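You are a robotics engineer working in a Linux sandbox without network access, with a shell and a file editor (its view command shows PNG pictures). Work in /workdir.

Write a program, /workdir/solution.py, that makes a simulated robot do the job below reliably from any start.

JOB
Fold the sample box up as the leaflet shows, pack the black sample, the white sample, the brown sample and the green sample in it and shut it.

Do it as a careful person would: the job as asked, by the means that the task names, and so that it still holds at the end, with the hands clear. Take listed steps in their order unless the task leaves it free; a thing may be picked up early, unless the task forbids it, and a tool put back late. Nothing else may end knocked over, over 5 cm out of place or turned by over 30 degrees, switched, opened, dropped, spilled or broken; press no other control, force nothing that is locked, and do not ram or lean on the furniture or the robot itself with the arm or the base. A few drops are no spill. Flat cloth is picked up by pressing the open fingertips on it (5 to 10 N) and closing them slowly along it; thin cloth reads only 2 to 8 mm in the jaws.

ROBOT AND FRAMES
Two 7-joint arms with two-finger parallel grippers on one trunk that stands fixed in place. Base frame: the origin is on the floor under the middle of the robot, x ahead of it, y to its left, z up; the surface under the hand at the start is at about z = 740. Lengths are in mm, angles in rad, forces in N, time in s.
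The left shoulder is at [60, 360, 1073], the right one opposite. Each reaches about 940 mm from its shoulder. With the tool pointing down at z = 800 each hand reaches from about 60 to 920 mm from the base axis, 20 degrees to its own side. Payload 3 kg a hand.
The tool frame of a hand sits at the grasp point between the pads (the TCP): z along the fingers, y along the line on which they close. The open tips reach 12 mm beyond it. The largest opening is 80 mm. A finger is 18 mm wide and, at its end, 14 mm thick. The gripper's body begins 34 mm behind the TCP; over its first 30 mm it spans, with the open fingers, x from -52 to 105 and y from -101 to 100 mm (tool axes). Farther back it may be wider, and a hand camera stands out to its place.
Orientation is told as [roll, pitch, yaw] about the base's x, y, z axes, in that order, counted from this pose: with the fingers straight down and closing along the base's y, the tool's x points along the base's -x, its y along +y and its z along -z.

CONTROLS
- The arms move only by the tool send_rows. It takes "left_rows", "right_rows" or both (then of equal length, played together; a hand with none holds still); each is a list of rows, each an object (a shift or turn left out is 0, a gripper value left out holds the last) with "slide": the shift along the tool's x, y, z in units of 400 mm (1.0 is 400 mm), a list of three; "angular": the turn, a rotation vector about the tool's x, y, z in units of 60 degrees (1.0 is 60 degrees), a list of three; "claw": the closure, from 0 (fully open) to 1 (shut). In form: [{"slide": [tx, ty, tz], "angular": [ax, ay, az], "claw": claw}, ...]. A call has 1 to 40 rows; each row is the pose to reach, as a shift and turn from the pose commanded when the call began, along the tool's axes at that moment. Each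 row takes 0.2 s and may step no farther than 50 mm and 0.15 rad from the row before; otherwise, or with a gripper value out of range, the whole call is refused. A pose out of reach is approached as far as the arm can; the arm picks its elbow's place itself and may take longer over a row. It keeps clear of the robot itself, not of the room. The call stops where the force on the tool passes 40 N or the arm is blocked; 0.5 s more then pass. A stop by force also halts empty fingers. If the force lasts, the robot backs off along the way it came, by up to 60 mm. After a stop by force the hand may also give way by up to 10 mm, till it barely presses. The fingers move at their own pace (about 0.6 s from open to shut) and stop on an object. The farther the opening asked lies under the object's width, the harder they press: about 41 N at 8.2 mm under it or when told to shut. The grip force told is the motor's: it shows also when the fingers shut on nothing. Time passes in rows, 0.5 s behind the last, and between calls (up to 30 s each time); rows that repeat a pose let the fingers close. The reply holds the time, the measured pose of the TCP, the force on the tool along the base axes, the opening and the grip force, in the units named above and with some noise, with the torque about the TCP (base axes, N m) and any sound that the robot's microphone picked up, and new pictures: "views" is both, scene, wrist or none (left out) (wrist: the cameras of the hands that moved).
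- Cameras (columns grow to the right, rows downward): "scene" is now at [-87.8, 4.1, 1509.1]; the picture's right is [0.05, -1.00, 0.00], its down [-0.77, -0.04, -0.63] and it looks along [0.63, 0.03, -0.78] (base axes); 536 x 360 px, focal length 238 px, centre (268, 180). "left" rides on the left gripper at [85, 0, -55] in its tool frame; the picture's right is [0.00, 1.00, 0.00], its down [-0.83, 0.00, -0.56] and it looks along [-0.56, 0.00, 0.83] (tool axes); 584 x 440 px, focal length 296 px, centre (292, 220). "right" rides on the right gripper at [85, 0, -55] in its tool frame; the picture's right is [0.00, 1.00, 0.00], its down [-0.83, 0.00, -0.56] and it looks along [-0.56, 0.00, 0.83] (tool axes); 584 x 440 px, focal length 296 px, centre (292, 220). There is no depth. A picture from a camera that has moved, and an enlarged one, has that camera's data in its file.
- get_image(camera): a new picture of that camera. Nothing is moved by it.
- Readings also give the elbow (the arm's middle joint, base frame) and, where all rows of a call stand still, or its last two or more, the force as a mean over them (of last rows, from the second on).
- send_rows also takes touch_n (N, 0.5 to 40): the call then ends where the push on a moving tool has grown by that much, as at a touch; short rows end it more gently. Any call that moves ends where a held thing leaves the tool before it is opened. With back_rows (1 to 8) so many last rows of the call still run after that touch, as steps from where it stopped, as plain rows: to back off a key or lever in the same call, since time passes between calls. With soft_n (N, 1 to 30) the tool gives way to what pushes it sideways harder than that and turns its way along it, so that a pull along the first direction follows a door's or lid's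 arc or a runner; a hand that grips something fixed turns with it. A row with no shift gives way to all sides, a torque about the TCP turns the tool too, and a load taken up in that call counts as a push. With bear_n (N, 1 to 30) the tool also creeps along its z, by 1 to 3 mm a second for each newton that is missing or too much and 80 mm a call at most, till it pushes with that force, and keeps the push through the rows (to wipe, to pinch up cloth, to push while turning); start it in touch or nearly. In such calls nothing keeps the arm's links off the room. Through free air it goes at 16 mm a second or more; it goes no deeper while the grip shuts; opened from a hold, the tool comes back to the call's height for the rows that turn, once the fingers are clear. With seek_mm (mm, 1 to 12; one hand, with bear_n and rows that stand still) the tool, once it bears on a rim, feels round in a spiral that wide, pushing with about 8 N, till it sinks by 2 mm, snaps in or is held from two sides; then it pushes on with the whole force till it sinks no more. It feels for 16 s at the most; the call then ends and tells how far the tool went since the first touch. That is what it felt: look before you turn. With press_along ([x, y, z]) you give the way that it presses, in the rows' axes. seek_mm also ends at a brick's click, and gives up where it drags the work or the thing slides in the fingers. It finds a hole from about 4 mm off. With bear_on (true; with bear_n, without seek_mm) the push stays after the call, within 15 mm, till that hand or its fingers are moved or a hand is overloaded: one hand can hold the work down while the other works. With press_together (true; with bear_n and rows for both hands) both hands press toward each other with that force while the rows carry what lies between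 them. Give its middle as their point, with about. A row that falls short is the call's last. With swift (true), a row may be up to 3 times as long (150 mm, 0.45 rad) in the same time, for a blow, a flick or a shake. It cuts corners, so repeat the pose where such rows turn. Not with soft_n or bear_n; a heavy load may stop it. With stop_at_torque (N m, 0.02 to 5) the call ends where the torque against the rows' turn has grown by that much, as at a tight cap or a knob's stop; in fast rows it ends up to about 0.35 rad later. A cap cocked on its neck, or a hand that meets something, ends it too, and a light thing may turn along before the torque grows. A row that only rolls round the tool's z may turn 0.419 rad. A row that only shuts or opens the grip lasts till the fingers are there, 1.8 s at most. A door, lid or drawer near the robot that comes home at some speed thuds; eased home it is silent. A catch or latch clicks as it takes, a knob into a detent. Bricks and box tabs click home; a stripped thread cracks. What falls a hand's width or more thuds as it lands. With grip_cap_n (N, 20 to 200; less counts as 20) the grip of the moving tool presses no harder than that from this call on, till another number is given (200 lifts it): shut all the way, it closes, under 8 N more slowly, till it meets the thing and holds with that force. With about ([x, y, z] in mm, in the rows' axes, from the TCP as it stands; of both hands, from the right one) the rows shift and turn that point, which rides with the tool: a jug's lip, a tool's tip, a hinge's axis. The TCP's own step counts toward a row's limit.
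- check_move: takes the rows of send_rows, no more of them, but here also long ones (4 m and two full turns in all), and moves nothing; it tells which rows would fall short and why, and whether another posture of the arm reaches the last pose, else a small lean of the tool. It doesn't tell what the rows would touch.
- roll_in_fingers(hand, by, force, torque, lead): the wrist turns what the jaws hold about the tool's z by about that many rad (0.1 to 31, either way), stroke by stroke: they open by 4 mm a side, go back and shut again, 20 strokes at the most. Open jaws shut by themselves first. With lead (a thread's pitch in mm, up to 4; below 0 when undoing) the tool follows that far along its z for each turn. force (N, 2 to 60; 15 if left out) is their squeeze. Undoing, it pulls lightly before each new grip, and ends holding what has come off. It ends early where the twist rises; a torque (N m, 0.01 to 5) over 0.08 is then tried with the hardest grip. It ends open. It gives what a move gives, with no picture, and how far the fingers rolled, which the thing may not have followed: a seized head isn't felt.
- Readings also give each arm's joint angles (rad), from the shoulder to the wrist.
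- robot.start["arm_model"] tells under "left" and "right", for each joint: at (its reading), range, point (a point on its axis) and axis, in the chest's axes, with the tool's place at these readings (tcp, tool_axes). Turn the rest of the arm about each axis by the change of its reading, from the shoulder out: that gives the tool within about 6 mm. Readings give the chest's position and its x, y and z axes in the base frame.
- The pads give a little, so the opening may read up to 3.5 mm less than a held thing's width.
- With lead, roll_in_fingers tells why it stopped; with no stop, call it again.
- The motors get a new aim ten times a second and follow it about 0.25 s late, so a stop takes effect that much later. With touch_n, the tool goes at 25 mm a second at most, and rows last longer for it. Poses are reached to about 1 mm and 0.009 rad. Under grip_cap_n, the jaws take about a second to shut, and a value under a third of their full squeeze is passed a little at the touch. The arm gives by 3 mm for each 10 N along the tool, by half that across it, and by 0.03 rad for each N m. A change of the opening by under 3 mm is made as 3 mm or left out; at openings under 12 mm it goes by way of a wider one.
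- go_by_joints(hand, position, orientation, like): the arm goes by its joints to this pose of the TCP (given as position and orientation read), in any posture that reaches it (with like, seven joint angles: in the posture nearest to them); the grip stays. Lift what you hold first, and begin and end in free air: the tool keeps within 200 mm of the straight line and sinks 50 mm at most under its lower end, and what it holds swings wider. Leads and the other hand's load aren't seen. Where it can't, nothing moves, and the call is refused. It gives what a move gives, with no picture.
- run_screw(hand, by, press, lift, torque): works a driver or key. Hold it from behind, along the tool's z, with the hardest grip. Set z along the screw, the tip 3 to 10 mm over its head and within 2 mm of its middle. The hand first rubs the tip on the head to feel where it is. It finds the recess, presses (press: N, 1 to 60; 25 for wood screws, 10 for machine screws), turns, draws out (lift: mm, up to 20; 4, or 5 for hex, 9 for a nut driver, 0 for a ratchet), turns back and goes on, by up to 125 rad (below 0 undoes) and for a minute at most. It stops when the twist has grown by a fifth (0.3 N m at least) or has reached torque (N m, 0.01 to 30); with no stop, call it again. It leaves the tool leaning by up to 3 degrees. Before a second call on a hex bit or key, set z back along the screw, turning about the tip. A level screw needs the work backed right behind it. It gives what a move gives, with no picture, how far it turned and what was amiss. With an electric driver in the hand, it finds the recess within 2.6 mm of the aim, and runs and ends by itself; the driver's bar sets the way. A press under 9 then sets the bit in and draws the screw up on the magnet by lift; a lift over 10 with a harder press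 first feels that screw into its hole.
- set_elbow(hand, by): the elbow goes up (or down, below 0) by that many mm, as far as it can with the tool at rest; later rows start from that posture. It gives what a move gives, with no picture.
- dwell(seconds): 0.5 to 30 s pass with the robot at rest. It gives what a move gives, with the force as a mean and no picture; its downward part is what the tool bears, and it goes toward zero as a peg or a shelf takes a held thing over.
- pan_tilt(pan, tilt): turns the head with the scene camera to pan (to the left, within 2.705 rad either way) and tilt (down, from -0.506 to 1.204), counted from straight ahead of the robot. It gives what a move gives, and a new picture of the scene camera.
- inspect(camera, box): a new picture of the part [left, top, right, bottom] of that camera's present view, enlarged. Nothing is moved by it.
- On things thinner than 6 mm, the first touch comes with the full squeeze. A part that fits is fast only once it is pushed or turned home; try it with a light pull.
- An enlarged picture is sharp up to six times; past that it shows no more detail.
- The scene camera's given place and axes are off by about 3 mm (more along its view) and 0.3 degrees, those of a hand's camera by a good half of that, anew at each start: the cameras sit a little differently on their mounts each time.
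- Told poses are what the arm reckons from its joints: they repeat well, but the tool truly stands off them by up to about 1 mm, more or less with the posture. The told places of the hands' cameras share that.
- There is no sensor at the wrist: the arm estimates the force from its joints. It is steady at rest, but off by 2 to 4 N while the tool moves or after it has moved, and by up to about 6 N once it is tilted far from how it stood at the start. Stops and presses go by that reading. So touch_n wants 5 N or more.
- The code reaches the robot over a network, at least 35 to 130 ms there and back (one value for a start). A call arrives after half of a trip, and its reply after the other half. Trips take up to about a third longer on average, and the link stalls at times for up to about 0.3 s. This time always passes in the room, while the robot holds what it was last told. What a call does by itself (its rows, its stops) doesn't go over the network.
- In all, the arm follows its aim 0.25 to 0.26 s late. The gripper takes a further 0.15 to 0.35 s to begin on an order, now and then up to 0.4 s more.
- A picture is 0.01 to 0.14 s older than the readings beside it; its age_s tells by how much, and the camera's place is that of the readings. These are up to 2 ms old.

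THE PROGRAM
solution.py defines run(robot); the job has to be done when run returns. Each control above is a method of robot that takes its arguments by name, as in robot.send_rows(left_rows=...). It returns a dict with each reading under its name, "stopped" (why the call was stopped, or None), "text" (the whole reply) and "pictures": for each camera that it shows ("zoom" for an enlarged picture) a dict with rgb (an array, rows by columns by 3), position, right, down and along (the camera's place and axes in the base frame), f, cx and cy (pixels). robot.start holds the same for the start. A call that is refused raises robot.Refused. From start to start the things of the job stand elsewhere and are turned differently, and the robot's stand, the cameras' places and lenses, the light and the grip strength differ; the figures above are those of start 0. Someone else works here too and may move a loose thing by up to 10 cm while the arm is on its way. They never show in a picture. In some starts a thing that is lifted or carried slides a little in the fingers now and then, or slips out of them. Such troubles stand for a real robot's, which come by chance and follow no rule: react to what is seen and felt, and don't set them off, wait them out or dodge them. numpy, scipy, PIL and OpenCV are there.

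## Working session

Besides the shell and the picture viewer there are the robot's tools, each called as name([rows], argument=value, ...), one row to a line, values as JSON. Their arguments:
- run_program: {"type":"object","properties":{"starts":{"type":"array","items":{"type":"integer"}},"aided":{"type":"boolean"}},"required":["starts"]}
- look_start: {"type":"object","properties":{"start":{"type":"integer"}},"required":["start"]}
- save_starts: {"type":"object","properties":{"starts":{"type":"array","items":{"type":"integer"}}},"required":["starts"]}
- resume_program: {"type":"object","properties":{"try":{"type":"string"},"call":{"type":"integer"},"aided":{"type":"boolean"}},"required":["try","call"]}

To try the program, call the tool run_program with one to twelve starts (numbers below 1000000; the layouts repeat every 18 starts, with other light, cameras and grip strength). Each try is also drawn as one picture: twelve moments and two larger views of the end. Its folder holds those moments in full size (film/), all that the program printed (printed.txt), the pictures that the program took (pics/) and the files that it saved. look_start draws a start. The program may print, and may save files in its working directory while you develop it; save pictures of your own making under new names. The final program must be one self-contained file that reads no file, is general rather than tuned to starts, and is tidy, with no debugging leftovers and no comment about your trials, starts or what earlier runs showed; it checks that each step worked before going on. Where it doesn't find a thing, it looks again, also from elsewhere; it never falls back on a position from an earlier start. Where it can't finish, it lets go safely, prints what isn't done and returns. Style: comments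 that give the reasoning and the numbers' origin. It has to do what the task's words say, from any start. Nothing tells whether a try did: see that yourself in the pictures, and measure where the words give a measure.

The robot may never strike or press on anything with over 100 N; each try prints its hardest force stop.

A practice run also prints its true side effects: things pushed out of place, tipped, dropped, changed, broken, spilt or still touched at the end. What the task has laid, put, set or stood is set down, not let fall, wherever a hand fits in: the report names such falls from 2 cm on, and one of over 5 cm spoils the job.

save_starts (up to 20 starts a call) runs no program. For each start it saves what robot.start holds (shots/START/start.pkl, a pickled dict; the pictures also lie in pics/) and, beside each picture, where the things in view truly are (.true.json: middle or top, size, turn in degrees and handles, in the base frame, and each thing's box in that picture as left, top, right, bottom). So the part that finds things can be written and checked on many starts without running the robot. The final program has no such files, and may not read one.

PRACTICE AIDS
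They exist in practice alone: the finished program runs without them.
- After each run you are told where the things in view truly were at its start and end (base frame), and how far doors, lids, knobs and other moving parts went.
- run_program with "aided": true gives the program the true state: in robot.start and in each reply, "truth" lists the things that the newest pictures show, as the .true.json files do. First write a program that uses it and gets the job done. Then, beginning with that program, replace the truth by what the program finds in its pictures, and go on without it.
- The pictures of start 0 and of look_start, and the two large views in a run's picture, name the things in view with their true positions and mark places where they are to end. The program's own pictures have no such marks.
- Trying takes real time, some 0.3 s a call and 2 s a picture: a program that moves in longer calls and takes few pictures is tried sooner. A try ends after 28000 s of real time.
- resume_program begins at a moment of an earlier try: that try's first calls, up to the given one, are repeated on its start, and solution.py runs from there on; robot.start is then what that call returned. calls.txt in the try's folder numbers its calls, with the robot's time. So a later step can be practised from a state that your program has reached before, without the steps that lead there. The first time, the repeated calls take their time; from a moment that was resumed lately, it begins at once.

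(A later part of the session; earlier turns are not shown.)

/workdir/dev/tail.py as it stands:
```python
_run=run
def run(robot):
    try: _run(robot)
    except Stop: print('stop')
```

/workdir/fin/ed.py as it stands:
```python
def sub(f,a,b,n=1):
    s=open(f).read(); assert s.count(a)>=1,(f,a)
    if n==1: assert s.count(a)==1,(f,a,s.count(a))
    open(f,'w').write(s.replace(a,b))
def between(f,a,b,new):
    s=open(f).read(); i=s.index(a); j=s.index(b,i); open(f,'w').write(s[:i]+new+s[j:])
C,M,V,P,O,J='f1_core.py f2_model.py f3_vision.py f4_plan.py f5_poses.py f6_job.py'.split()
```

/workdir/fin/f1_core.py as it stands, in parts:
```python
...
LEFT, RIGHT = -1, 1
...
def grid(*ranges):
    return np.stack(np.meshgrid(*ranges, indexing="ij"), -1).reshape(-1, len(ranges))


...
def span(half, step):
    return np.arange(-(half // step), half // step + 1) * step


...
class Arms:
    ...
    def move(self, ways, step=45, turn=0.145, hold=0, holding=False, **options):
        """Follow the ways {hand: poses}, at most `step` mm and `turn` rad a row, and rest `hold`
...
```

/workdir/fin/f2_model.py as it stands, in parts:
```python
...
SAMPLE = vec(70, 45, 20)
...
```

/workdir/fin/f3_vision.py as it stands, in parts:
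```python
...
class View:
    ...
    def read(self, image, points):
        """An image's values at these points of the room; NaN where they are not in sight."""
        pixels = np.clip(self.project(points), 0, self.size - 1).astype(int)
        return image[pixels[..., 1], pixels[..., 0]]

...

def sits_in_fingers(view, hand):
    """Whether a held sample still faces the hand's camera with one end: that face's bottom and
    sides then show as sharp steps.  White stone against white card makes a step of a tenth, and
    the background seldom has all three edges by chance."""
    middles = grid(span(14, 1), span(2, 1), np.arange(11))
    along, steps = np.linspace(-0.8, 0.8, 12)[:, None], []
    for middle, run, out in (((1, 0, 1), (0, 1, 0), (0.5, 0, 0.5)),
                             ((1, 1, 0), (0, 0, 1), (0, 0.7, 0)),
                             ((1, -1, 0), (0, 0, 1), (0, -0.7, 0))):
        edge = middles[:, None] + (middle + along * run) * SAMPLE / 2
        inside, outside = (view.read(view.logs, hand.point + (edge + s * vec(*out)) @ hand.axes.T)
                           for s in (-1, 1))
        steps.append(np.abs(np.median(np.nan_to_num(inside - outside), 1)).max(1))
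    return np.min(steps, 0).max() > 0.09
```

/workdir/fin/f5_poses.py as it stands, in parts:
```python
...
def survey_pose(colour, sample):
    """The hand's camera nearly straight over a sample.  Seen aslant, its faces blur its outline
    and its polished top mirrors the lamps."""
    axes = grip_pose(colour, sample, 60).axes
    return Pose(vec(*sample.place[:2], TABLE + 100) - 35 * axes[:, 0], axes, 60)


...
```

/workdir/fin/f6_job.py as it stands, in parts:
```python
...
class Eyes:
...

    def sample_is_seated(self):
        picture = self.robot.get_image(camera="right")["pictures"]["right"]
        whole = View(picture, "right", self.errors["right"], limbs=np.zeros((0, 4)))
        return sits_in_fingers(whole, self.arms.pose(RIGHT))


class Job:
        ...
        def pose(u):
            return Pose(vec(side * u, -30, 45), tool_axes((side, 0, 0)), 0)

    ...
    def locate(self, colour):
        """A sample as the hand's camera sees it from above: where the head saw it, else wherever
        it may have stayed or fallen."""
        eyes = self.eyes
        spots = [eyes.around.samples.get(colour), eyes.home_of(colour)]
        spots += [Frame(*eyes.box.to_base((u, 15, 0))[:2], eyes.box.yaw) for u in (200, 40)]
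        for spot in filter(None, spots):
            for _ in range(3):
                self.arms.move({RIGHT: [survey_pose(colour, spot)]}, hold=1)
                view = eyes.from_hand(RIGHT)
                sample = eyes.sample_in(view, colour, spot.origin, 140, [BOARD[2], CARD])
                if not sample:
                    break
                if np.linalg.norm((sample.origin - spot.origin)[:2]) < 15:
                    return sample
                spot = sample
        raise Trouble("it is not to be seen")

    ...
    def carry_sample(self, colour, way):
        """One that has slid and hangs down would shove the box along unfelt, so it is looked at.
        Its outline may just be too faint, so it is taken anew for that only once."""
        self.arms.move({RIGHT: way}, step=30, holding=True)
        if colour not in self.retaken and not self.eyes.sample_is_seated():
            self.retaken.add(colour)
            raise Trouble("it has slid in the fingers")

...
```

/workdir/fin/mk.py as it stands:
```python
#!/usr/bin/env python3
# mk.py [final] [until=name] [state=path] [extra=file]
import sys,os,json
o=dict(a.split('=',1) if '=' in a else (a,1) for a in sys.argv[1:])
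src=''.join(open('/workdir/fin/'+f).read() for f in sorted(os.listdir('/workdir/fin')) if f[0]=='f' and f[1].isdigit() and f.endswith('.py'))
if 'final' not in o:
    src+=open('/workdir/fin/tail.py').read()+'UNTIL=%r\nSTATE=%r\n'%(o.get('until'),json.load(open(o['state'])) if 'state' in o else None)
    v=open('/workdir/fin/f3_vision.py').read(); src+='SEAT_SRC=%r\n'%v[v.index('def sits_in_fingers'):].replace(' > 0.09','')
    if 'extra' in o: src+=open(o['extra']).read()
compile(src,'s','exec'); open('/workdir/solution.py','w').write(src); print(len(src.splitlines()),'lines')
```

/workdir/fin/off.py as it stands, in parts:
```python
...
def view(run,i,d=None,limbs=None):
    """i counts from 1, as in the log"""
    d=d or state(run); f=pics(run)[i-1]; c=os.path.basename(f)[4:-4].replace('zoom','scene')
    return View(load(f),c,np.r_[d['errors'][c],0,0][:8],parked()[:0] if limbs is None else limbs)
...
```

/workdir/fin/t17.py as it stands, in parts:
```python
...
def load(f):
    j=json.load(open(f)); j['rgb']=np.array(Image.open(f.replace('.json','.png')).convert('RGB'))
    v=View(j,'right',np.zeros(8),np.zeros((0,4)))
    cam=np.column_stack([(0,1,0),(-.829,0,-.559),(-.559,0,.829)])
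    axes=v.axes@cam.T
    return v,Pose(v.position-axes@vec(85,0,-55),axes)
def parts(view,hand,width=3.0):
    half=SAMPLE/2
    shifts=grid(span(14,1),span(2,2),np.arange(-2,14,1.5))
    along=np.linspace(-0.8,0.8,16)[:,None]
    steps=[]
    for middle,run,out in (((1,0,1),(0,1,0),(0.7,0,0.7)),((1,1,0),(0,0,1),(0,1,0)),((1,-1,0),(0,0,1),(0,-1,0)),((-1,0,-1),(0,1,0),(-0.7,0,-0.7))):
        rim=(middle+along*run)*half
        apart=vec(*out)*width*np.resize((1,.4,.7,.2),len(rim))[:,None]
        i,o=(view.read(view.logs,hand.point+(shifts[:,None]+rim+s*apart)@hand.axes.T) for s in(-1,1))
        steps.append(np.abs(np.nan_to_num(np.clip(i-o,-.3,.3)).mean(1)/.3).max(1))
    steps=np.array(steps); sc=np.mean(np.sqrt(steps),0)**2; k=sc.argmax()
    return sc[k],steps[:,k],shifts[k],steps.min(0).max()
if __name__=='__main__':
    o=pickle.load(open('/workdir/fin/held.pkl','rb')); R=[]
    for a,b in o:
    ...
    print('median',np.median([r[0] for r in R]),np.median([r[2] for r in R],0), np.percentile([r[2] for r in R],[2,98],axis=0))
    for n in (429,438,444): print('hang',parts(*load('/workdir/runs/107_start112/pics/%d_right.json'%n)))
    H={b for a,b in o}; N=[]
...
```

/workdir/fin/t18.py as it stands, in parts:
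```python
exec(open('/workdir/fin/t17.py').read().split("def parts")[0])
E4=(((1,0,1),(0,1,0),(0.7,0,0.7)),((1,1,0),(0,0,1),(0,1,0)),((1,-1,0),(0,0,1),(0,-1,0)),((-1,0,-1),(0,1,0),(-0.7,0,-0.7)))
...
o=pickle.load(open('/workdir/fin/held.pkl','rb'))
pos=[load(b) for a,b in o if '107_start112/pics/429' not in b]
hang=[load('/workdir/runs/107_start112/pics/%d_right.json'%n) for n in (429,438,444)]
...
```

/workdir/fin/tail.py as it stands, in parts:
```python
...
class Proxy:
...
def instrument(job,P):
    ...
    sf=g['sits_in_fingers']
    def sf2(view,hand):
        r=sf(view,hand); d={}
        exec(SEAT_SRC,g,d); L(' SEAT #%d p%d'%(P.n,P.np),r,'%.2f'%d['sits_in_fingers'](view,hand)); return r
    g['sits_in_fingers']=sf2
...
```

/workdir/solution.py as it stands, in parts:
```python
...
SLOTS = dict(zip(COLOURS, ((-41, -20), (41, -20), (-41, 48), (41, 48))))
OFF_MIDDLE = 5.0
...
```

```bash
cd /workdir/fin; python3 - <<'E'
import sys; sys.path.insert(0,'/workdir/fin')
from ed import *
between(V,"def sits_in_fingers(view, hand):","    along, steps = ",'''def sits_in_fingers(view, hand, middle):
    """Whether a held sample's middle is still within 9 of this place along the tool's x.  The
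    bottom and the sides of the end that faces the camera then show as sharp steps: of 0.15 and
    more even for white stone against white card, while the background stays under 0.1."""
    middles = grid(middle + span(9, 1), span(2, 1), np.arange(11))
''')
sub(V,"    for middle, run, out in (((1, 0, 1)","    for centre, run, out in (((1, 0, 1)")
sub(V,"(middle + along * run)","(centre + along * run)")
sub(V,"> 0.09","> 0.125")
sub(J,"def sample_is_seated(self):","def sample_is_seated(self, colour):")
sub(J,"sits_in_fingers(whole, self.arms.pose(RIGHT))","sits_in_fingers(whole, self.arms.pose(RIGHT), off_middle(colour))")
sub(J,"self.eyes.sample_is_seated():","self.eyes.sample_is_seated(colour):")
sub(J,'''                self.arms.move({RIGHT: [survey_pose(colour, spot)]}, hold=1)
''','''                with contextlib.suppress(OutOfReach):       # a look from nearby will do
                    self.arms.move({RIGHT: [survey_pose(colour, spot)]}, hold=1)
''')
s=open('tail.py').read()
s=s.replace("def sf2(view,hand):\n        r=sf(view,hand)","def sf2(view,hand,m):\n        r=sf(view,hand,m)").replace("d['sits_in_fingers'](view,hand)","d['sits_in_fingers'](view,hand,m)")
open('tail.py','w').write(s)
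sub('mk.py',"' > 0.09'","' > 0.125'")
E
sed -n 100,152p f5_poses.py; grep -n "OFF_MIDDLE" f*.py
```

```text
    """The right fingertip in front of the flap, leaning back to keep the hand off the lid."""
    axes = tool_axes((1, 0, 0), (0, sin(25), -cos(25)))
    return Pose(vec(65, v, z) - TIP * axes[:, 2] - FINGER * vec(0, cos(25), sin(25)), axes, 0)


# Two rows of two, with room for a finger before the front row and between the rows.  Each sample
# is held a little off its middle, so that in the back row the far finger passes between the ears.
SLOTS = dict(zip(COLOURS, ((-41, -20), (41, -20), (-41, 48), (41, 48))))
OFF_MIDDLE = 5.0
GRIP_HEIGHT = 14.5      # of the TCP over a sample's foot: the tips stay 2.5 above what it lies on
CARRY = 44 + 12 + GRIP_HEIGHT       # a sample travels low, 12 over the walls
GENTLY = 2.0            # mm a row toward stone or board: a stop comes a third of a second late
UPRIGHT_REACH = 790.0   # from the shoulder, with the fingers straight down; check_move allows 795


def grip_pose(colour, sample, gap):
    """The hand across a sample, or along it if the gap allows, in the base frame.  Each degree
    of lean adds 3.5 to its reach, and lowers one fingertip."""
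    point = sample.origin + GRIP_HEIGHT * UP
    if gap > SAMPLE[0]:
        axes = pointing_down(wrap(sample.yaw + 90, 45, 180))
    else:
        axes = pointing_down(wrap(sample.yaw, 90, 180))
        point -= OFF_MIDDLE * np.sign(SLOTS[colour][0]) * axes[:, 0]
    far, bearing = polar(point - shoulder(RIGHT))
    lean = np.clip((far - UPRIGHT_REACH) / 3.5, 0, 15)
    return Pose(point + (gap / 2 + FINGER / 2) * sin(lean) * UP,
                turned((sin(bearing), -cos(bearing), 0), lean) @ axes, gap)


def survey_pose(colour, sample):
    """The hand's camera nearly straight over a sample.  Seen aslant, its faces blur its outline
    and its polished top mirrors the lamps."""
    axes = grip_pose(colour, sample, 60).axes
    return Pose(vec(*sample.place[:2], TABLE + 100) - 35 * axes[:, 0], axes, 60)


def lies_packed(sample, box, others):
    """Whether a sample lies between the walls and leaves room for the others and the fingers."""
    corners = box.to_own(sample.to_base(grid((-0.5, 0.5), (-0.5, 0.5), [0]) * SAMPLE))[:, :2]
    low, high = corners.min(0), corners.max(0)
    return (low > (-103, -77)).all() and (high < (103, 79)).all() and all(
        ((low > SLOTS[other] + half) | (high < SLOTS[other] - half)).any()
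        for other in others for half in (vec(37, 24), vec(15, 41)))


def slot_pose(colour, height):
    u, v = SLOTS[colour]
    return Pose(vec(u - OFF_MIDDLE * np.sign(u), v, height), tool_axes((1, 0, 0)))
f5_poses.py:108:OFF_MIDDLE = 5.0
f5_poses.py:123:        point -= OFF_MIDDLE * np.sign(SLOTS[colour][0]) * axes[:, 0]
f5_poses.py:148:    return Pose(vec(u - OFF_MIDDLE * np.sign(u), v, height), tool_axes((1, 0, 0)))
```

```bash
cd /workdir/fin; python3 - <<'E'
import sys; sys.path.insert(0,'/workdir/fin')
from ed import *
sub(O,"OFF_MIDDLE = 5.0","OFF_MIDDLE = {colour: 5 * np.sign(u) for colour, (u, _) in SLOTS.items()}")
sub(O,"OFF_MIDDLE * np.sign(SLOTS[colour][0]) * axes","OFF_MIDDLE[colour] * axes")
sub(O,"u - OFF_MIDDLE * np.sign(u), v","u - OFF_MIDDLE[colour], v")
sub(J,"off_middle(colour)","OFF_MIDDLE[colour]")
E
cat > t19.py <<'E'
exec(open('/workdir/fin/t17.py').read().split("def parts")[0])
v=open('/workdir/fin/f3_vision.py').read(); exec(v[v.index('def sits_in_fingers'):].replace(' > 0.125',''))
o=pickle.load(open('/workdir/fin/held.pkl','rb'))
R=sorted((max(sits_in_fingers(*load(b),m) for m in(-5,5)),b[14:]) for a,b in o)
print([(round(float(a),3),b) for a,b in R[:8]])
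for f,m in (('107_start112/pics/429',-5),('107_start112/pics/438',-5),('107_start112/pics/444',-5),('111_start118/pics/121',-5)):
    for g in glob.glob('/workdir/runs/'+f+'_right.json'): print(f,sits_in_fingers(*load(g),m))
E
python3 t19.py; sed -n '/^def sits_in_fingers/,$p' f3_vision.py; ./mk.py final; python3 lint.py; awk 'length>100' /workdir/solution.py
```

```text
[(0.058, '107_start112/pics/429_right.json'), (0.105, '105_start108/pics/494_right.json'), (0.123, '105_start103/pics/452_right.json'), (0.14, '107_start114/pics/462_right.json'), (0.141, '107_start110/pics/412_right.json'), (0.149, '108_start120/pics/459_right.json'), (0.166, '107_start121/pics/439_right.json'), (0.172, '105_start104/pics/496_right.json')]
107_start112/pics/429 0.05835533
107_start112/pics/438 0.07038331
107_start112/pics/444 0.06985021
def sits_in_fingers(view, hand, middle):
    """Whether a held sample's middle is still within 9 of this place along the tool's x.  The
    bottom and the sides of the end that faces the camera then show as sharp steps: of 0.15 and
    more even for white stone against white card, while the background stays under 0.1."""
    middles = grid(middle + span(9, 1), span(2, 1), np.arange(11))
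    along, steps = np.linspace(-0.8, 0.8, 12)[:, None], []
    for centre, run, out in (((1, 0, 1), (0, 1, 0), (0.5, 0, 0.5)),
                             ((1, 1, 0), (0, 0, 1), (0, 0.7, 0)),
                             ((1, -1, 0), (0, 0, 1), (0, -0.7, 0))):
        edge = middles[:, None] + (centre + along * run) * SAMPLE / 2
        inside, outside = (view.read(view.logs, hand.point + (edge + s * vec(*out)) @ hand.axes.T)
                           for s in (-1, 1))
        steps.append(np.abs(np.median(np.nan_to_num(inside - outside), 1)).max(1))
    return np.min(steps, 0).max() > 0.125
2054 lines
undefined set()
```

```bash
cd /workdir/fin; python3 - <<'E'
import sys; sys.path.insert(0,'/workdir/fin')
from ed import *
between(V,"def sits_in_fingers(view, hand, middle):","        inside, outside = (view.read(view.logs, hand.point",'''def sits_in_fingers(view, hand, middle):
    """Whether a held sample's middle is still within 9 of this place along the tool's x.  The
    bottom and the sides of the end that faces the camera then show as sharp steps: about 0.15
    for white stone against white card, and more for the rest; a background stays under 0.1."""
    middles = grid(middle + span(9, 1), span(2, 1), np.arange(11))
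    shares, steps = np.linspace(-0.8, 0.8, 12)[:, None], []
    for centre, along, out in (((1, 0, 1), (0, 1, 0), (0.5, 0, 0.5)),
                               ((1, 1, 0), (0, 0, 1), (0, 0.7, 0)),
                               ((1, -1, 0), (0, 0, 1), (0, -0.7, 0))):
        edge = middles[:, None] + (centre + shares * along) * SAMPLE / 2
''')
E
sed -n '1,/^class Arms/p' f1_core.py; sed -n 1,108p f2_model.py
```

```text
"""Fold the sample box, pack the four stone samples in it and shut it.

The box is a die-cut blank of 3 mm card that lies flat, inside up.  One hand pins it with shut
fingertips while the other bends a panel; card springs back, so each crease is bent well past
the angle at which it is to stay.  Every step starts from a fresh look, is checked by camera,
touch or ear, and is tried again if it failed.  Where the leaflet or the sample board leaves a
hand no room, the blank is first slid to a better place by one of its side walls.

Lengths are in mm and angles in degrees.  The box's own frame has its origin on the table under
the middle of the floor, u to the right, v toward the lid and z up.
"""
import contextlib
import itertools
import math
import re
from collections import Counter, namedtuple

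import cv2
import numpy as np
from scipy.ndimage import uniform_filter1d
from scipy.sparse import csr_matrix
from scipy.sparse.csgraph import dijkstra
from scipy.spatial import cKDTree
from scipy.spatial.transform import Rotation

TABLE = 740.0
LEFT, RIGHT = -1, 1
SIDES = (LEFT, RIGHT)
NAME = {LEFT: "left", RIGHT: "right"}


class Trouble(Exception):
    """A step did not go as it should."""


class OutOfReach(Trouble):
    """An arm was stopped by its joints' ends, the robot's body or the other arm."""


# --------------------------------------------------------------------------- geometry

def vec(*values):
    return np.array(values, float)


def sin(degrees):
    return np.sin(np.radians(degrees))


def cos(degrees):
    return np.cos(np.radians(degrees))


def ray(degrees):
    return vec(cos(degrees), sin(degrees))


def polar(point):
    return math.hypot(*point[:2]), math.degrees(math.atan2(point[1], point[0]))


def wrap(degrees, middle=0.0, period=360.0):
    return (degrees - middle + period / 2) % period + middle - period / 2


def turned(axis, degrees):
    return Rotation.from_rotvec(np.radians(degrees) * np.asarray(axis, float)).as_matrix()


UP = vec(0, 0, 1)
FINGERS_DOWN = np.diag([-1.0, 1.0, -1.0])

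# A hand's pose: TCP, tool axes as columns, and the opening of the jaws (None leaves it).
Pose = namedtuple("Pose", "point axes gap", defaults=(None,))


def tool_axes(camera_side, fingers=(0, 0, -1)):
    """Tool axes from the way the fingers point and the side on which the hand's camera is."""
    z = vec(*fingers) / np.linalg.norm(fingers)
    x = vec(*camera_side) - z * np.dot(camera_side, z)
    x /= np.linalg.norm(x)
    return np.column_stack([x, np.cross(z, x), z])


class Frame:
    """The place and turn of something that lies on the table, or `height` above it."""

    def __init__(self, x, y, yaw, height=0.0):
        self.place = vec(x, y, yaw)
        self.origin = vec(x, y, TABLE + height)
        self.yaw = float(yaw)
        self.axes = turned(UP, yaw)

    def to_base(self, points):
        return self.origin + np.asarray(points, float) @ self.axes.T

    def to_own(self, points):
        return (np.asarray(points, float) - self.origin) @ self.axes

    def pose(self, own):
        return Pose(self.to_base(own.point), self.axes @ own.axes, own.gap)

    def distance(self, other, radius=150):
        """About how far a point at this radius moves between the two frames."""
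        turn = np.radians(wrap(self.yaw - other.yaw))
        return np.linalg.norm(self.origin - other.origin) + radius * abs(turn)


def placed(points, places):
    """Own points of a thing (n, 3) in the base frame for each of its places (m, 3): (m, n, 3)."""
    x, y, yaw = (np.asarray(places, np.float32)[:, i, None] for i in range(3))
    u, v, z = np.asarray(points, np.float32).T[:3]
    c, s = cos(yaw), sin(yaw)
    return np.stack([x + c * u - s * v, y + s * u + c * v, 0 * x + z + TABLE], -1)


def grid(*ranges):
    return np.stack(np.meshgrid(*ranges, indexing="ij"), -1).reshape(-1, len(ranges))


def in_parts(score, places):
    """Score many places a few thousand at a time, to spare memory."""
    return np.concatenate([score(places[i:i + 3000]) for i in range(0, len(places), 3000)])


def span(half, step):
    return np.arange(-(half // step), half // step + 1) * step


# --------------------------------------------------------------------------- the arms

def hand_yaw(side, axes):
    """The hand's yaw, counted within the wrist's range (about 70 +- 160 toward its own side)."""
    return wrap(np.degrees(math.atan2(-axes[1, 0], -axes[0, 0])), 70 * side)


def pointing_down(yaw):
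    return turned(UP, yaw) @ FINGERS_DOWN


def in_step(ways):
    """Make the hands' ways equally long: the one that is done first waits."""
    longest = max(map(len, ways.values()))
    return {side: way + way[-1:] * (longest - len(way)) for side, way in ways.items()}


def cut_up(starts, ways, step, turn):
    """Cut the hands' ways (of equal length) into poses at most `step` mm and `turn` rad apart."""
    poses, now = {side: [] for side in ways}, starts
    for goals in zip(*ways.values()):
        goals = dict(zip(ways, goals))
        shifts = {side: goals[side].point - now[side].point for side in ways}
        turns = {side: Rotation.from_matrix(now[side].axes.T @ goals[side].axes).as_rotvec()
                 for side in ways}
        count = max(1, *(math.ceil(max(np.linalg.norm(shifts[side]) / step,
                                       np.linalg.norm(turns[side]) / turn) - 1e-6)
                         for side in ways))
        for side in ways:
            for share in np.arange(1, count + 1) / count:
                part = Rotation.from_rotvec(turns[side] * share).as_matrix()
                poses[side].append(Pose(now[side].point + shifts[side] * share,
                                        now[side].axes @ part, goals[side].gap))
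        now = goals
    return poses


class Arms:


# --------------------------------------------------------------------------- the things

# The blank as it lies flat, measured on rectified pictures.  Each panel turns about a hinge in
# the middle of the card's thickness; `out` leads from the hinge into the panel.
CARD = 3.0
Panel = namedtuple("Panel", "parent hinge out outline")


def both_halves(half):
    return half + [(-u, v) for u, v in reversed(half)]


PANELS = {
    "floor": Panel(None, (0, 0), (0, 1), both_halves([(101.3, -81.5), (101.3, 81.5)])),
    "front wall": Panel("floor", (0, -81.5), (0, -1),
                        both_halves([(103.5, -81.5), (103.5, -124.5)])),
    "wall top": Panel("front wall", (0, -124.5), (0, -1),
                      both_halves([(99, -124.5), (99, -131.5)])),
    "inner wall": Panel("wall top", (0, -131.5), (0, -1), both_halves(
        [(99, -131.5), (96.5, -172.3), (75, -172.3), (73, -175.5), (40, -175.5), (38, -172.3)])),
    "back wall": Panel("floor", (0, 81.5), (0, 1), both_halves([(102, 81.5), (102, 124)])),
    "lid": Panel("back wall", (0, 124), (0, 1), both_halves([(97.3, 124), (97.3, 277.3)])),
    "flap": Panel("lid", (0, 277.3), (0, 1), both_halves([(91.5, 277.3), (81, 312.5)])),
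}
PANELS.update({
    f"{NAME[s]} {name}": Panel(parent.format(NAME[s]), (s * hinge[0], hinge[1]),
                               (s * out[0], out[1]), [(s * u, v) for u, v in outline])
    for s in SIDES for name, parent, hinge, out, outline in (
        ("side", "floor", (101.3, 0), (1, 0),
         [(101.3, -78), (143.5, -78), (143.5, 78), (101.3, 78)]),
        ("front ear", "{} side", (0, -78), (0, -1),
         [(105.5, -78), (143, -78), (143, -115), (133, -134), (105.5, -134)]),
        ("back ear", "{} side", (0, 78), (0, 1),
         [(105.5, 78), (143, 78), (143, 110), (133, 129), (105.5, 129)]),
        ("wing", "lid", (97.3, 0), (1, 0),
         [(97.3, 130), (111, 137), (119, 146), (132.5, 168.5), (132.5, 256), (97.3, 270)]))})

# The leaflet is an A3 page that leans back over a flat foot; the samples lie in a row on a board.
LEAFLET = vec(420, 193, 265)
LEAFLET_LEAN = 27.0
BOARD = vec(100, 310, 12)
SAMPLE = vec(70, 45, 20)
SAMPLE_PITCH = 78.0
COLOURS = ("black", "white", "brown", "green")


def place_on_board(colour):
    return vec(0, (COLOURS.index(colour) - 1.5) * SAMPLE_PITCH, 0)


def children(name):
    return [child for child, panel in PANELS.items() if panel.parent == name]


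def hinge_motions(angles):
    """For each panel the turn and shift that take it from the flat blank to its folded place.
    An angle of None is one that is not known."""
    motions = {None: (np.eye(3), np.zeros(3))}
    for name, panel in PANELS.items():
        axes, shift = motions[panel.parent]
        if angles.get(name):
            pivot = vec(*panel.hinge, CARD / 2)
            turn = turned((panel.out[1], -panel.out[0], 0), angles[name])
            axes, shift = axes @ turn, shift + axes @ (pivot - turn @ pivot)
        motions[name] = axes, shift
    return motions


def panel_borders():
    """Each straight border of a panel: its name, two ends, outward normal, and if it is a cut."""
    outlines = {name: np.array(panel.outline, np.float32) for name, panel in PANELS.items()}
    for name, outline in outlines.items():
        sense = np.sign(cv2.contourArea(outline, oriented=True))
        for a, b in zip(outline.astype(float), np.roll(outline, -1, 0).astype(float)):
            out = sense * vec(b[1] - a[1], a[0] - b[0]) / np.linalg.norm(b - a)
            beside = tuple((a + b) / 2 + 0.5 * out)
            cut = all(cv2.pointPolygonTest(other, beside, False) < 0 for other in outlines.values())
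            yield name, a, b, out, cut


BORDERS = list(panel_borders())


def border_marks():
    """Points 5 mm apart on the borders of both faces, the borders' directions, and the panels."""
    marks = [((*(a + (b - a) * (i + 0.5) / count), z), (-out[1], out[0], 0), name)
             for name, a, b, out, cut in BORDERS
             for count in [int(np.linalg.norm(b - a) / 5)] for i in range(count)
             for z in ((0, CARD) if cut else (0,))]
    return tuple(np.array(column) for column in zip(*marks))


MARKS, MARK_WAYS, MARK_PANELS = border_marks()
MARKS_OF = {name: MARK_PANELS == name for name in PANELS}


def folded_marks(angles):
    """The marks and their directions in the box's frame, with the panels at these angles."""
    points, ways = np.empty_like(MARKS), np.empty_like(MARKS)
    motions = hinge_motions(angles)
    for name, own in MARKS_OF.items():
        axes, shift = motions[name]
        points[own], ways[own] = MARKS[own] @ axes.T + shift, MARK_WAYS[own] @ axes.T
    return points, ways
```

```bash
cd /workdir/fin; sed -n '/def make_room/,/def front_step/p' f6_job.py
```

```text
    def make_room(self):
        """Slide the box until the next step has room, and return that step."""
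        eyes = self.eyes
        for wanted in (ENOUGH, ENOUGH, ENOUGH - SLIP, 0, -np.inf):
            steps = self.steps_left()
            if len(self.unpacked()) < len(COLOURS):
                wanted = min(wanted, -SLIP)
            step = self.vet(steps[0], eyes.box)
            # A sample that is not where it was may lie in the way of the box.
            astray = step.name.endswith("sample") and self.unpacked()[0] not in eyes.around.samples
            if self.room_at(step, eyes.box) >= wanted or astray or not self.slide(steps):
                break
            self.park()
            eyes.look(loose=self.standing_sides())
        if self.room_at(step, eyes.box) < -ENOUGH:
            raise Trouble("there is no room for the hands")
        return step

    def room_at(self, step, box):
        return self.eyes.around.room_for(step, box.place[None])[0]

    def vet(self, choices, box):
        """The best way to do a step with the box there."""
        while True:
            step = max(choices, key=lambda one: min(self.room_at(one, box), AMPLE))
            if self.room_at(step, box) < 1 - SLIP or all(self.arms_manage(part, box)
                                                         for part in (step, step.then) if part):
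                return step
            self.eyes.around.strike_off(step, box)

    def arms_manage(self, step, box):
        """Ask the robot if the parked arms can do a step there, even with each 5 mm closer."""
        hands = {side: [box.pose(pose) for pose in poses] for side, poses in step.hands.items()}
        if len(hands) == 2:
            across = (hands[RIGHT][-1].point - hands[LEFT][-1].point) * (1, 1, 0)
            across *= 5 / np.linalg.norm(across)
            hands = {side: [pose._replace(point=pose.point - side * across) for pose in poses]
                     for side, poses in hands.items()}
        ways = self.ways_out({side: raised(hands[side][0], TABLE + HOVER) for side in hands})
        return self.arms.can_follow(in_step({side: ways[side] + hands[side] for side in hands}))

    def standing_sides(self):
        return [wall for wall in ("left side", "right side") if self.eyes.angles[wall] > 60]

    def slide(self, steps):
        """Pinch a standing side and slide the box to a better place, if there is one."""
        eyes, pinches = self.eyes, []
        # Low on the wall, but with the fingertips above any samples.
        height = 32 if len(self.unpacked()) == len(COLOURS) else 39
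        for own, side, v in itertools.product((1, -1), SIDES, (10, -35)):
            wall = f"{NAME[side]} side"
            if wall in self.standing_sides():
                u = 101.3 + (height - 2) * math.tan(math.radians(90 - eyes.angles[wall]))
                grip = Pose(vec(side * u, v, height), tool_axes((0, -1, 0)), 30)
                pinches.append(Step(wall, None, {own * side: [grip]}, yaws=ANY_YAW))
        pinches = [pinch for pinch in pinches if self.room_at(pinch, eyes.box) > SLIP]
        for _ in range(5):
            plan = pinches and eyes.around.plan_slide(eyes.box, eyes.angles, steps, pinches)
            if not plan:
                return False
            (pinch, way), struck = plan, len(eyes.around.awkward)
            self.vet(steps[0], Frame(*way[-1]))
            if len(eyes.around.awkward) == struck:
                break
        self.busy_with = pinch
        (hand, (grip,)), = pinch.hands.items()
        self.drag(hand, grip, way)
        return True

    def drag(self, hand, grip, way):
        self.come({hand: grip})
        self.lower(hand, grip)
        self.go(hand, [grip._replace(gap=0)], hold=2, grip_cap_n=20)
        self.arms.move({hand: [Frame(*place).pose(grip._replace(gap=None)) for place in way]},
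                       step=14, turn=0.07)
        self.eyes.box = Frame(*way[-1])
        self.go(hand, [grip], hold=2, grip_cap_n=200)

    # ----------------------------------------------------------------- single creases

    def crease_step(self, name, worker, rim, pin, peak, seconds, aim, leeway):
        """Card bent to `peak` and held for some seconds keeps about 0.62 of the bend beyond its
        first 10 degrees.  It is to rest at `aim`, and is bent again if it lacks over `leeway`."""
        def work():
            self.come({worker: rim.at(rim.length - 20, 8), -worker: pin})
            self.pin(-worker, pin)
            bend_to = peak
            for _ in range(3):
                if self.eyes.angles[name] < 12:
                    self.raise_rim(worker, rim)
                else:
                    self.lower(worker, rim.at(rim.length + 7, 4))
                self.bend(worker, rim, bend_to, seconds)
                # The hand's camera is to see the panel aslant, not edge on.
                self.go(worker, [rim.at(-FINGER if aim < 75 else 60, HOVER - TIP)])
                self.eyes.angles[name] = aim
                self.eyes.look(hands=[worker], scan=[name], loose=children(name))
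                lack = aim - self.eyes.angles[name]
                if lack <= leeway:
                    return
                if lack < 15:
                    bend_to = min(bend_to + lack / 0.62, 172)
            if lack > 2 * leeway:
                raise Trouble(f"it stands at {self.eyes.angles[name]:.0f} degrees")

        rests = [tuple(pin.point), tuple(rim.at(rim.length - 20, 0).point)]
        return Step(name, work, {worker: rim.extremes(), -worker: [pin]}, rests, [name])

    def side_step(self, side, worker, v):
        # Roughly upright will do; bent much farther, the side would crease its ears backward.
        rim = Rim((side * 101.3, v), (side, 0), 42, (0, -1, 0))
        return self.crease_step(f"{NAME[side]} side", worker, rim,
                                pin_pose(-side * 78, 20, (-side, 0, 0)), 146, 10, 85, 16)

    def flap_step(self, worker):
        # Past square, so that it clears the front wall when the lid comes down.
        rim = Rim((worker * 50, 277.3), (0, 1), 35.2, (worker, 0, 0))
        return self.crease_step("flap", worker, rim,
                                pin_pose(-worker * 70, 170, (-worker, 0, 0)), 168, 20, 102, 4)

    def wing_step(self, side):
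        # Well short of square: only the wings' spring against the sides keeps the lid shut.
        rim = Rim((side * 97.3, 185), (side, 0), 35.2, (0, -1, 0))
        return self.crease_step(f"{NAME[side]} wing", side, rim,
                                pin_pose(-side * 78, 240, (-side, 0, 0)), 102, 4, 57, 9)

    def seat(self, side, rim, newtons):
        """Feel the card's top, then press the fingertip against the cut edge from the side, a
        hair above the table.  Corrects the rim; returns the reach and height that were asked, or
        None if there is no edge."""
        length = rim.length

        def felt():
            return rim.of(self.where(side))

        self.lower(side, rim.at(length - 20, 7))
        self.go(side, [rim.at(length - 20, 1)], step=1)
        rim.hinge[2] += felt()[1] - CARD
        height = 1.2
        self.go(side, [rim.at(length - 20, 7), rim.at(length + 10, 7), rim.at(length + 10, 3),
                       rim.at(length + 8, height)], step=12)
        for reach in (length + 5, length + 2):
            height += 0.7 * (0.9 - felt()[1])
            self.go(side, [rim.at(reach, height)])
        height += 0.7 * (0.9 - felt()[1])
        idle, reach = self.arms.force(side), length - 2.5
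        for _ in range(5):
            self.go(side, [rim.at(reach, height)], step=3, hold=1)
            push = (self.arms.force(side) - idle) @ self.eyes.box.axes @ rim.out
            if push > newtons - 1.5:
                break
            reach -= min(2.5, (newtons - push) / 3)     # the arm gives 1 mm for 3 N
        if push < 3:
            return None
        shift = felt()[0] - length
        rim.hinge += shift * rim.out
        return reach - shift, height

    def raise_rim(self, side, rim):
        """No finger gets under flat card, but friction on the cut edge carries it up along its
        arc.  Let down from 42 degrees it stays some 10 mm up, and the fingertip goes below it."""
        seated = self.seat(side, rim, 8.5)
        if not seated:
            raise Trouble("the card's edge was not felt")
        (reach, height), length = seated, rim.length

        def on_arc(angle, radius):
            return rim.at(*(radius * ray(angle) + (0, height - 0.7)))

        self.go(side, [on_arc(angle, reach) for angle in range(6, 43, 6)], step=5)
        self.go(side, [on_arc(32, reach + 1), on_arc(22, length + 0.5), on_arc(14, length + 3),
                       rim.at(length + 6, 8), rim.at(length + 6, 3)], step=8)
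        rim.hinge += 0.5 * rim.out

    def bend(self, side, rim, peak, seconds):
        length = rim.length
        way = [rim.at((length - np.interp(angle, (16, 50), (2.5, 0))) * cos(angle),
                      max(3, length * sin(angle) - 7)) for angle in range(16, 73, 7)]
        way += [rim.on_back(angle) for angle in np.linspace(90, peak, 7)]
        self.go(side, way, step=5)
        # The crease's spring holds the hand a few mm short.
        self.go(side, [way[-1]._replace(point=way[-1].point + self.lag(side))])
        self.arms.wait(seconds)
        self.go(side, [rim.on_back(angle) for angle in np.linspace(peak, 60, 6)]
                + [rim.at(length, length - 9), rim.at(length, 60)], step=14)

    # ----------------------------------------------------------------- ears

    def ears_step(self, side):
        wall = f"{NAME[side]} side"
        ears = {1: f"{NAME[side]} back ear", -1: f"{NAME[side]} front ear"}
        pin = pin_pose(-side * 80, 10, (-side, 0, 0))
        outward = tool_axes((side, 0, 0))

        def look():
            self.lift(side)
            self.go(side, [Pose(vec(side * 110, 0, 130), outward)])
            self.eyes.look(hands=[side], scan=[wall, *ears.values()])

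        def work():
            self.come({side: ear_pose(side, 1, -22), -side: pin})
            self.pin(-side, pin)
            peaks = dict.fromkeys(ears, 156)
            for _ in range(3):
                # An ear under 81 degrees would stop the wall that rises behind it.
                lacking = [end for end in ears if self.eyes.angles[ears[end]] < 82]
                for end in lacking:
                    self.bend_ear(side, end, min(self.eyes.angles[ears[end]], -8) - 14, peaks[end])
                    self.eyes.angles[ears[end]] = 88
                    peaks[end] += 5
                if lacking:
                    look()
                if self.eyes.angles[wall] < 81:
                    self.right_up(side)
                    look()
                if min(self.eyes.angles[name] for name in (wall, *ears.values())) >= 81:
                    return
            if min(self.eyes.angles[name] for name in (wall, *ears.values())) < 75:
                raise Trouble("they do not stay in")

        poses = [ear_pose(side, end, angle) for end in ears for angle in (-22, 80, 160)]
        poses.append(Pose(vec(side * 135, -30, 45), outward))
        return Step(f"{NAME[side]} ears", work, {side: poses, -side: [pin]},
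                    [tuple(pin.point), (side * 100, 0, 0)], [wall, *ears.values()])

    def bend_ear(self, side, end, start, peak):
        self.lower(side, ear_pose(side, end, start))
        way = [ear_pose(side, end, angle) for angle in np.linspace(start, peak, 13)]
        self.go_freely(side, way, step=15, newtons=17)
        self.arms.wait(8)
        self.go(side, [ear_pose(side, end, angle) for angle in np.linspace(peak, 60, 5)], step=15)

    def right_up(self, side):
        """Bending the ears drags their side outward; push it back a little past upright."""
        def pose(u):
            return Pose(vec(side * u, -30, 45), tool_axes((side, 0, 0)), 0)

        self.lower(side, pose(135))
        self.go(side, [pose(120), pose(108.5), pose(108.5), pose(122)], step=5)

    # ----------------------------------------------------------------- the double front wall

    def front_step(self, worker):
```

```bash
cd /workdir/fin; ./mk.py final; python3 lint.py; awk 'length>100' /workdir/solution.py; cp /workdir/solution.py old/final_v3.py; grep -n -i "open(\|truth\|start [0-9]\|trial\|earlier run" /workdir/solution.py
```

```text
2054 lines
unused run
undefined set()
```

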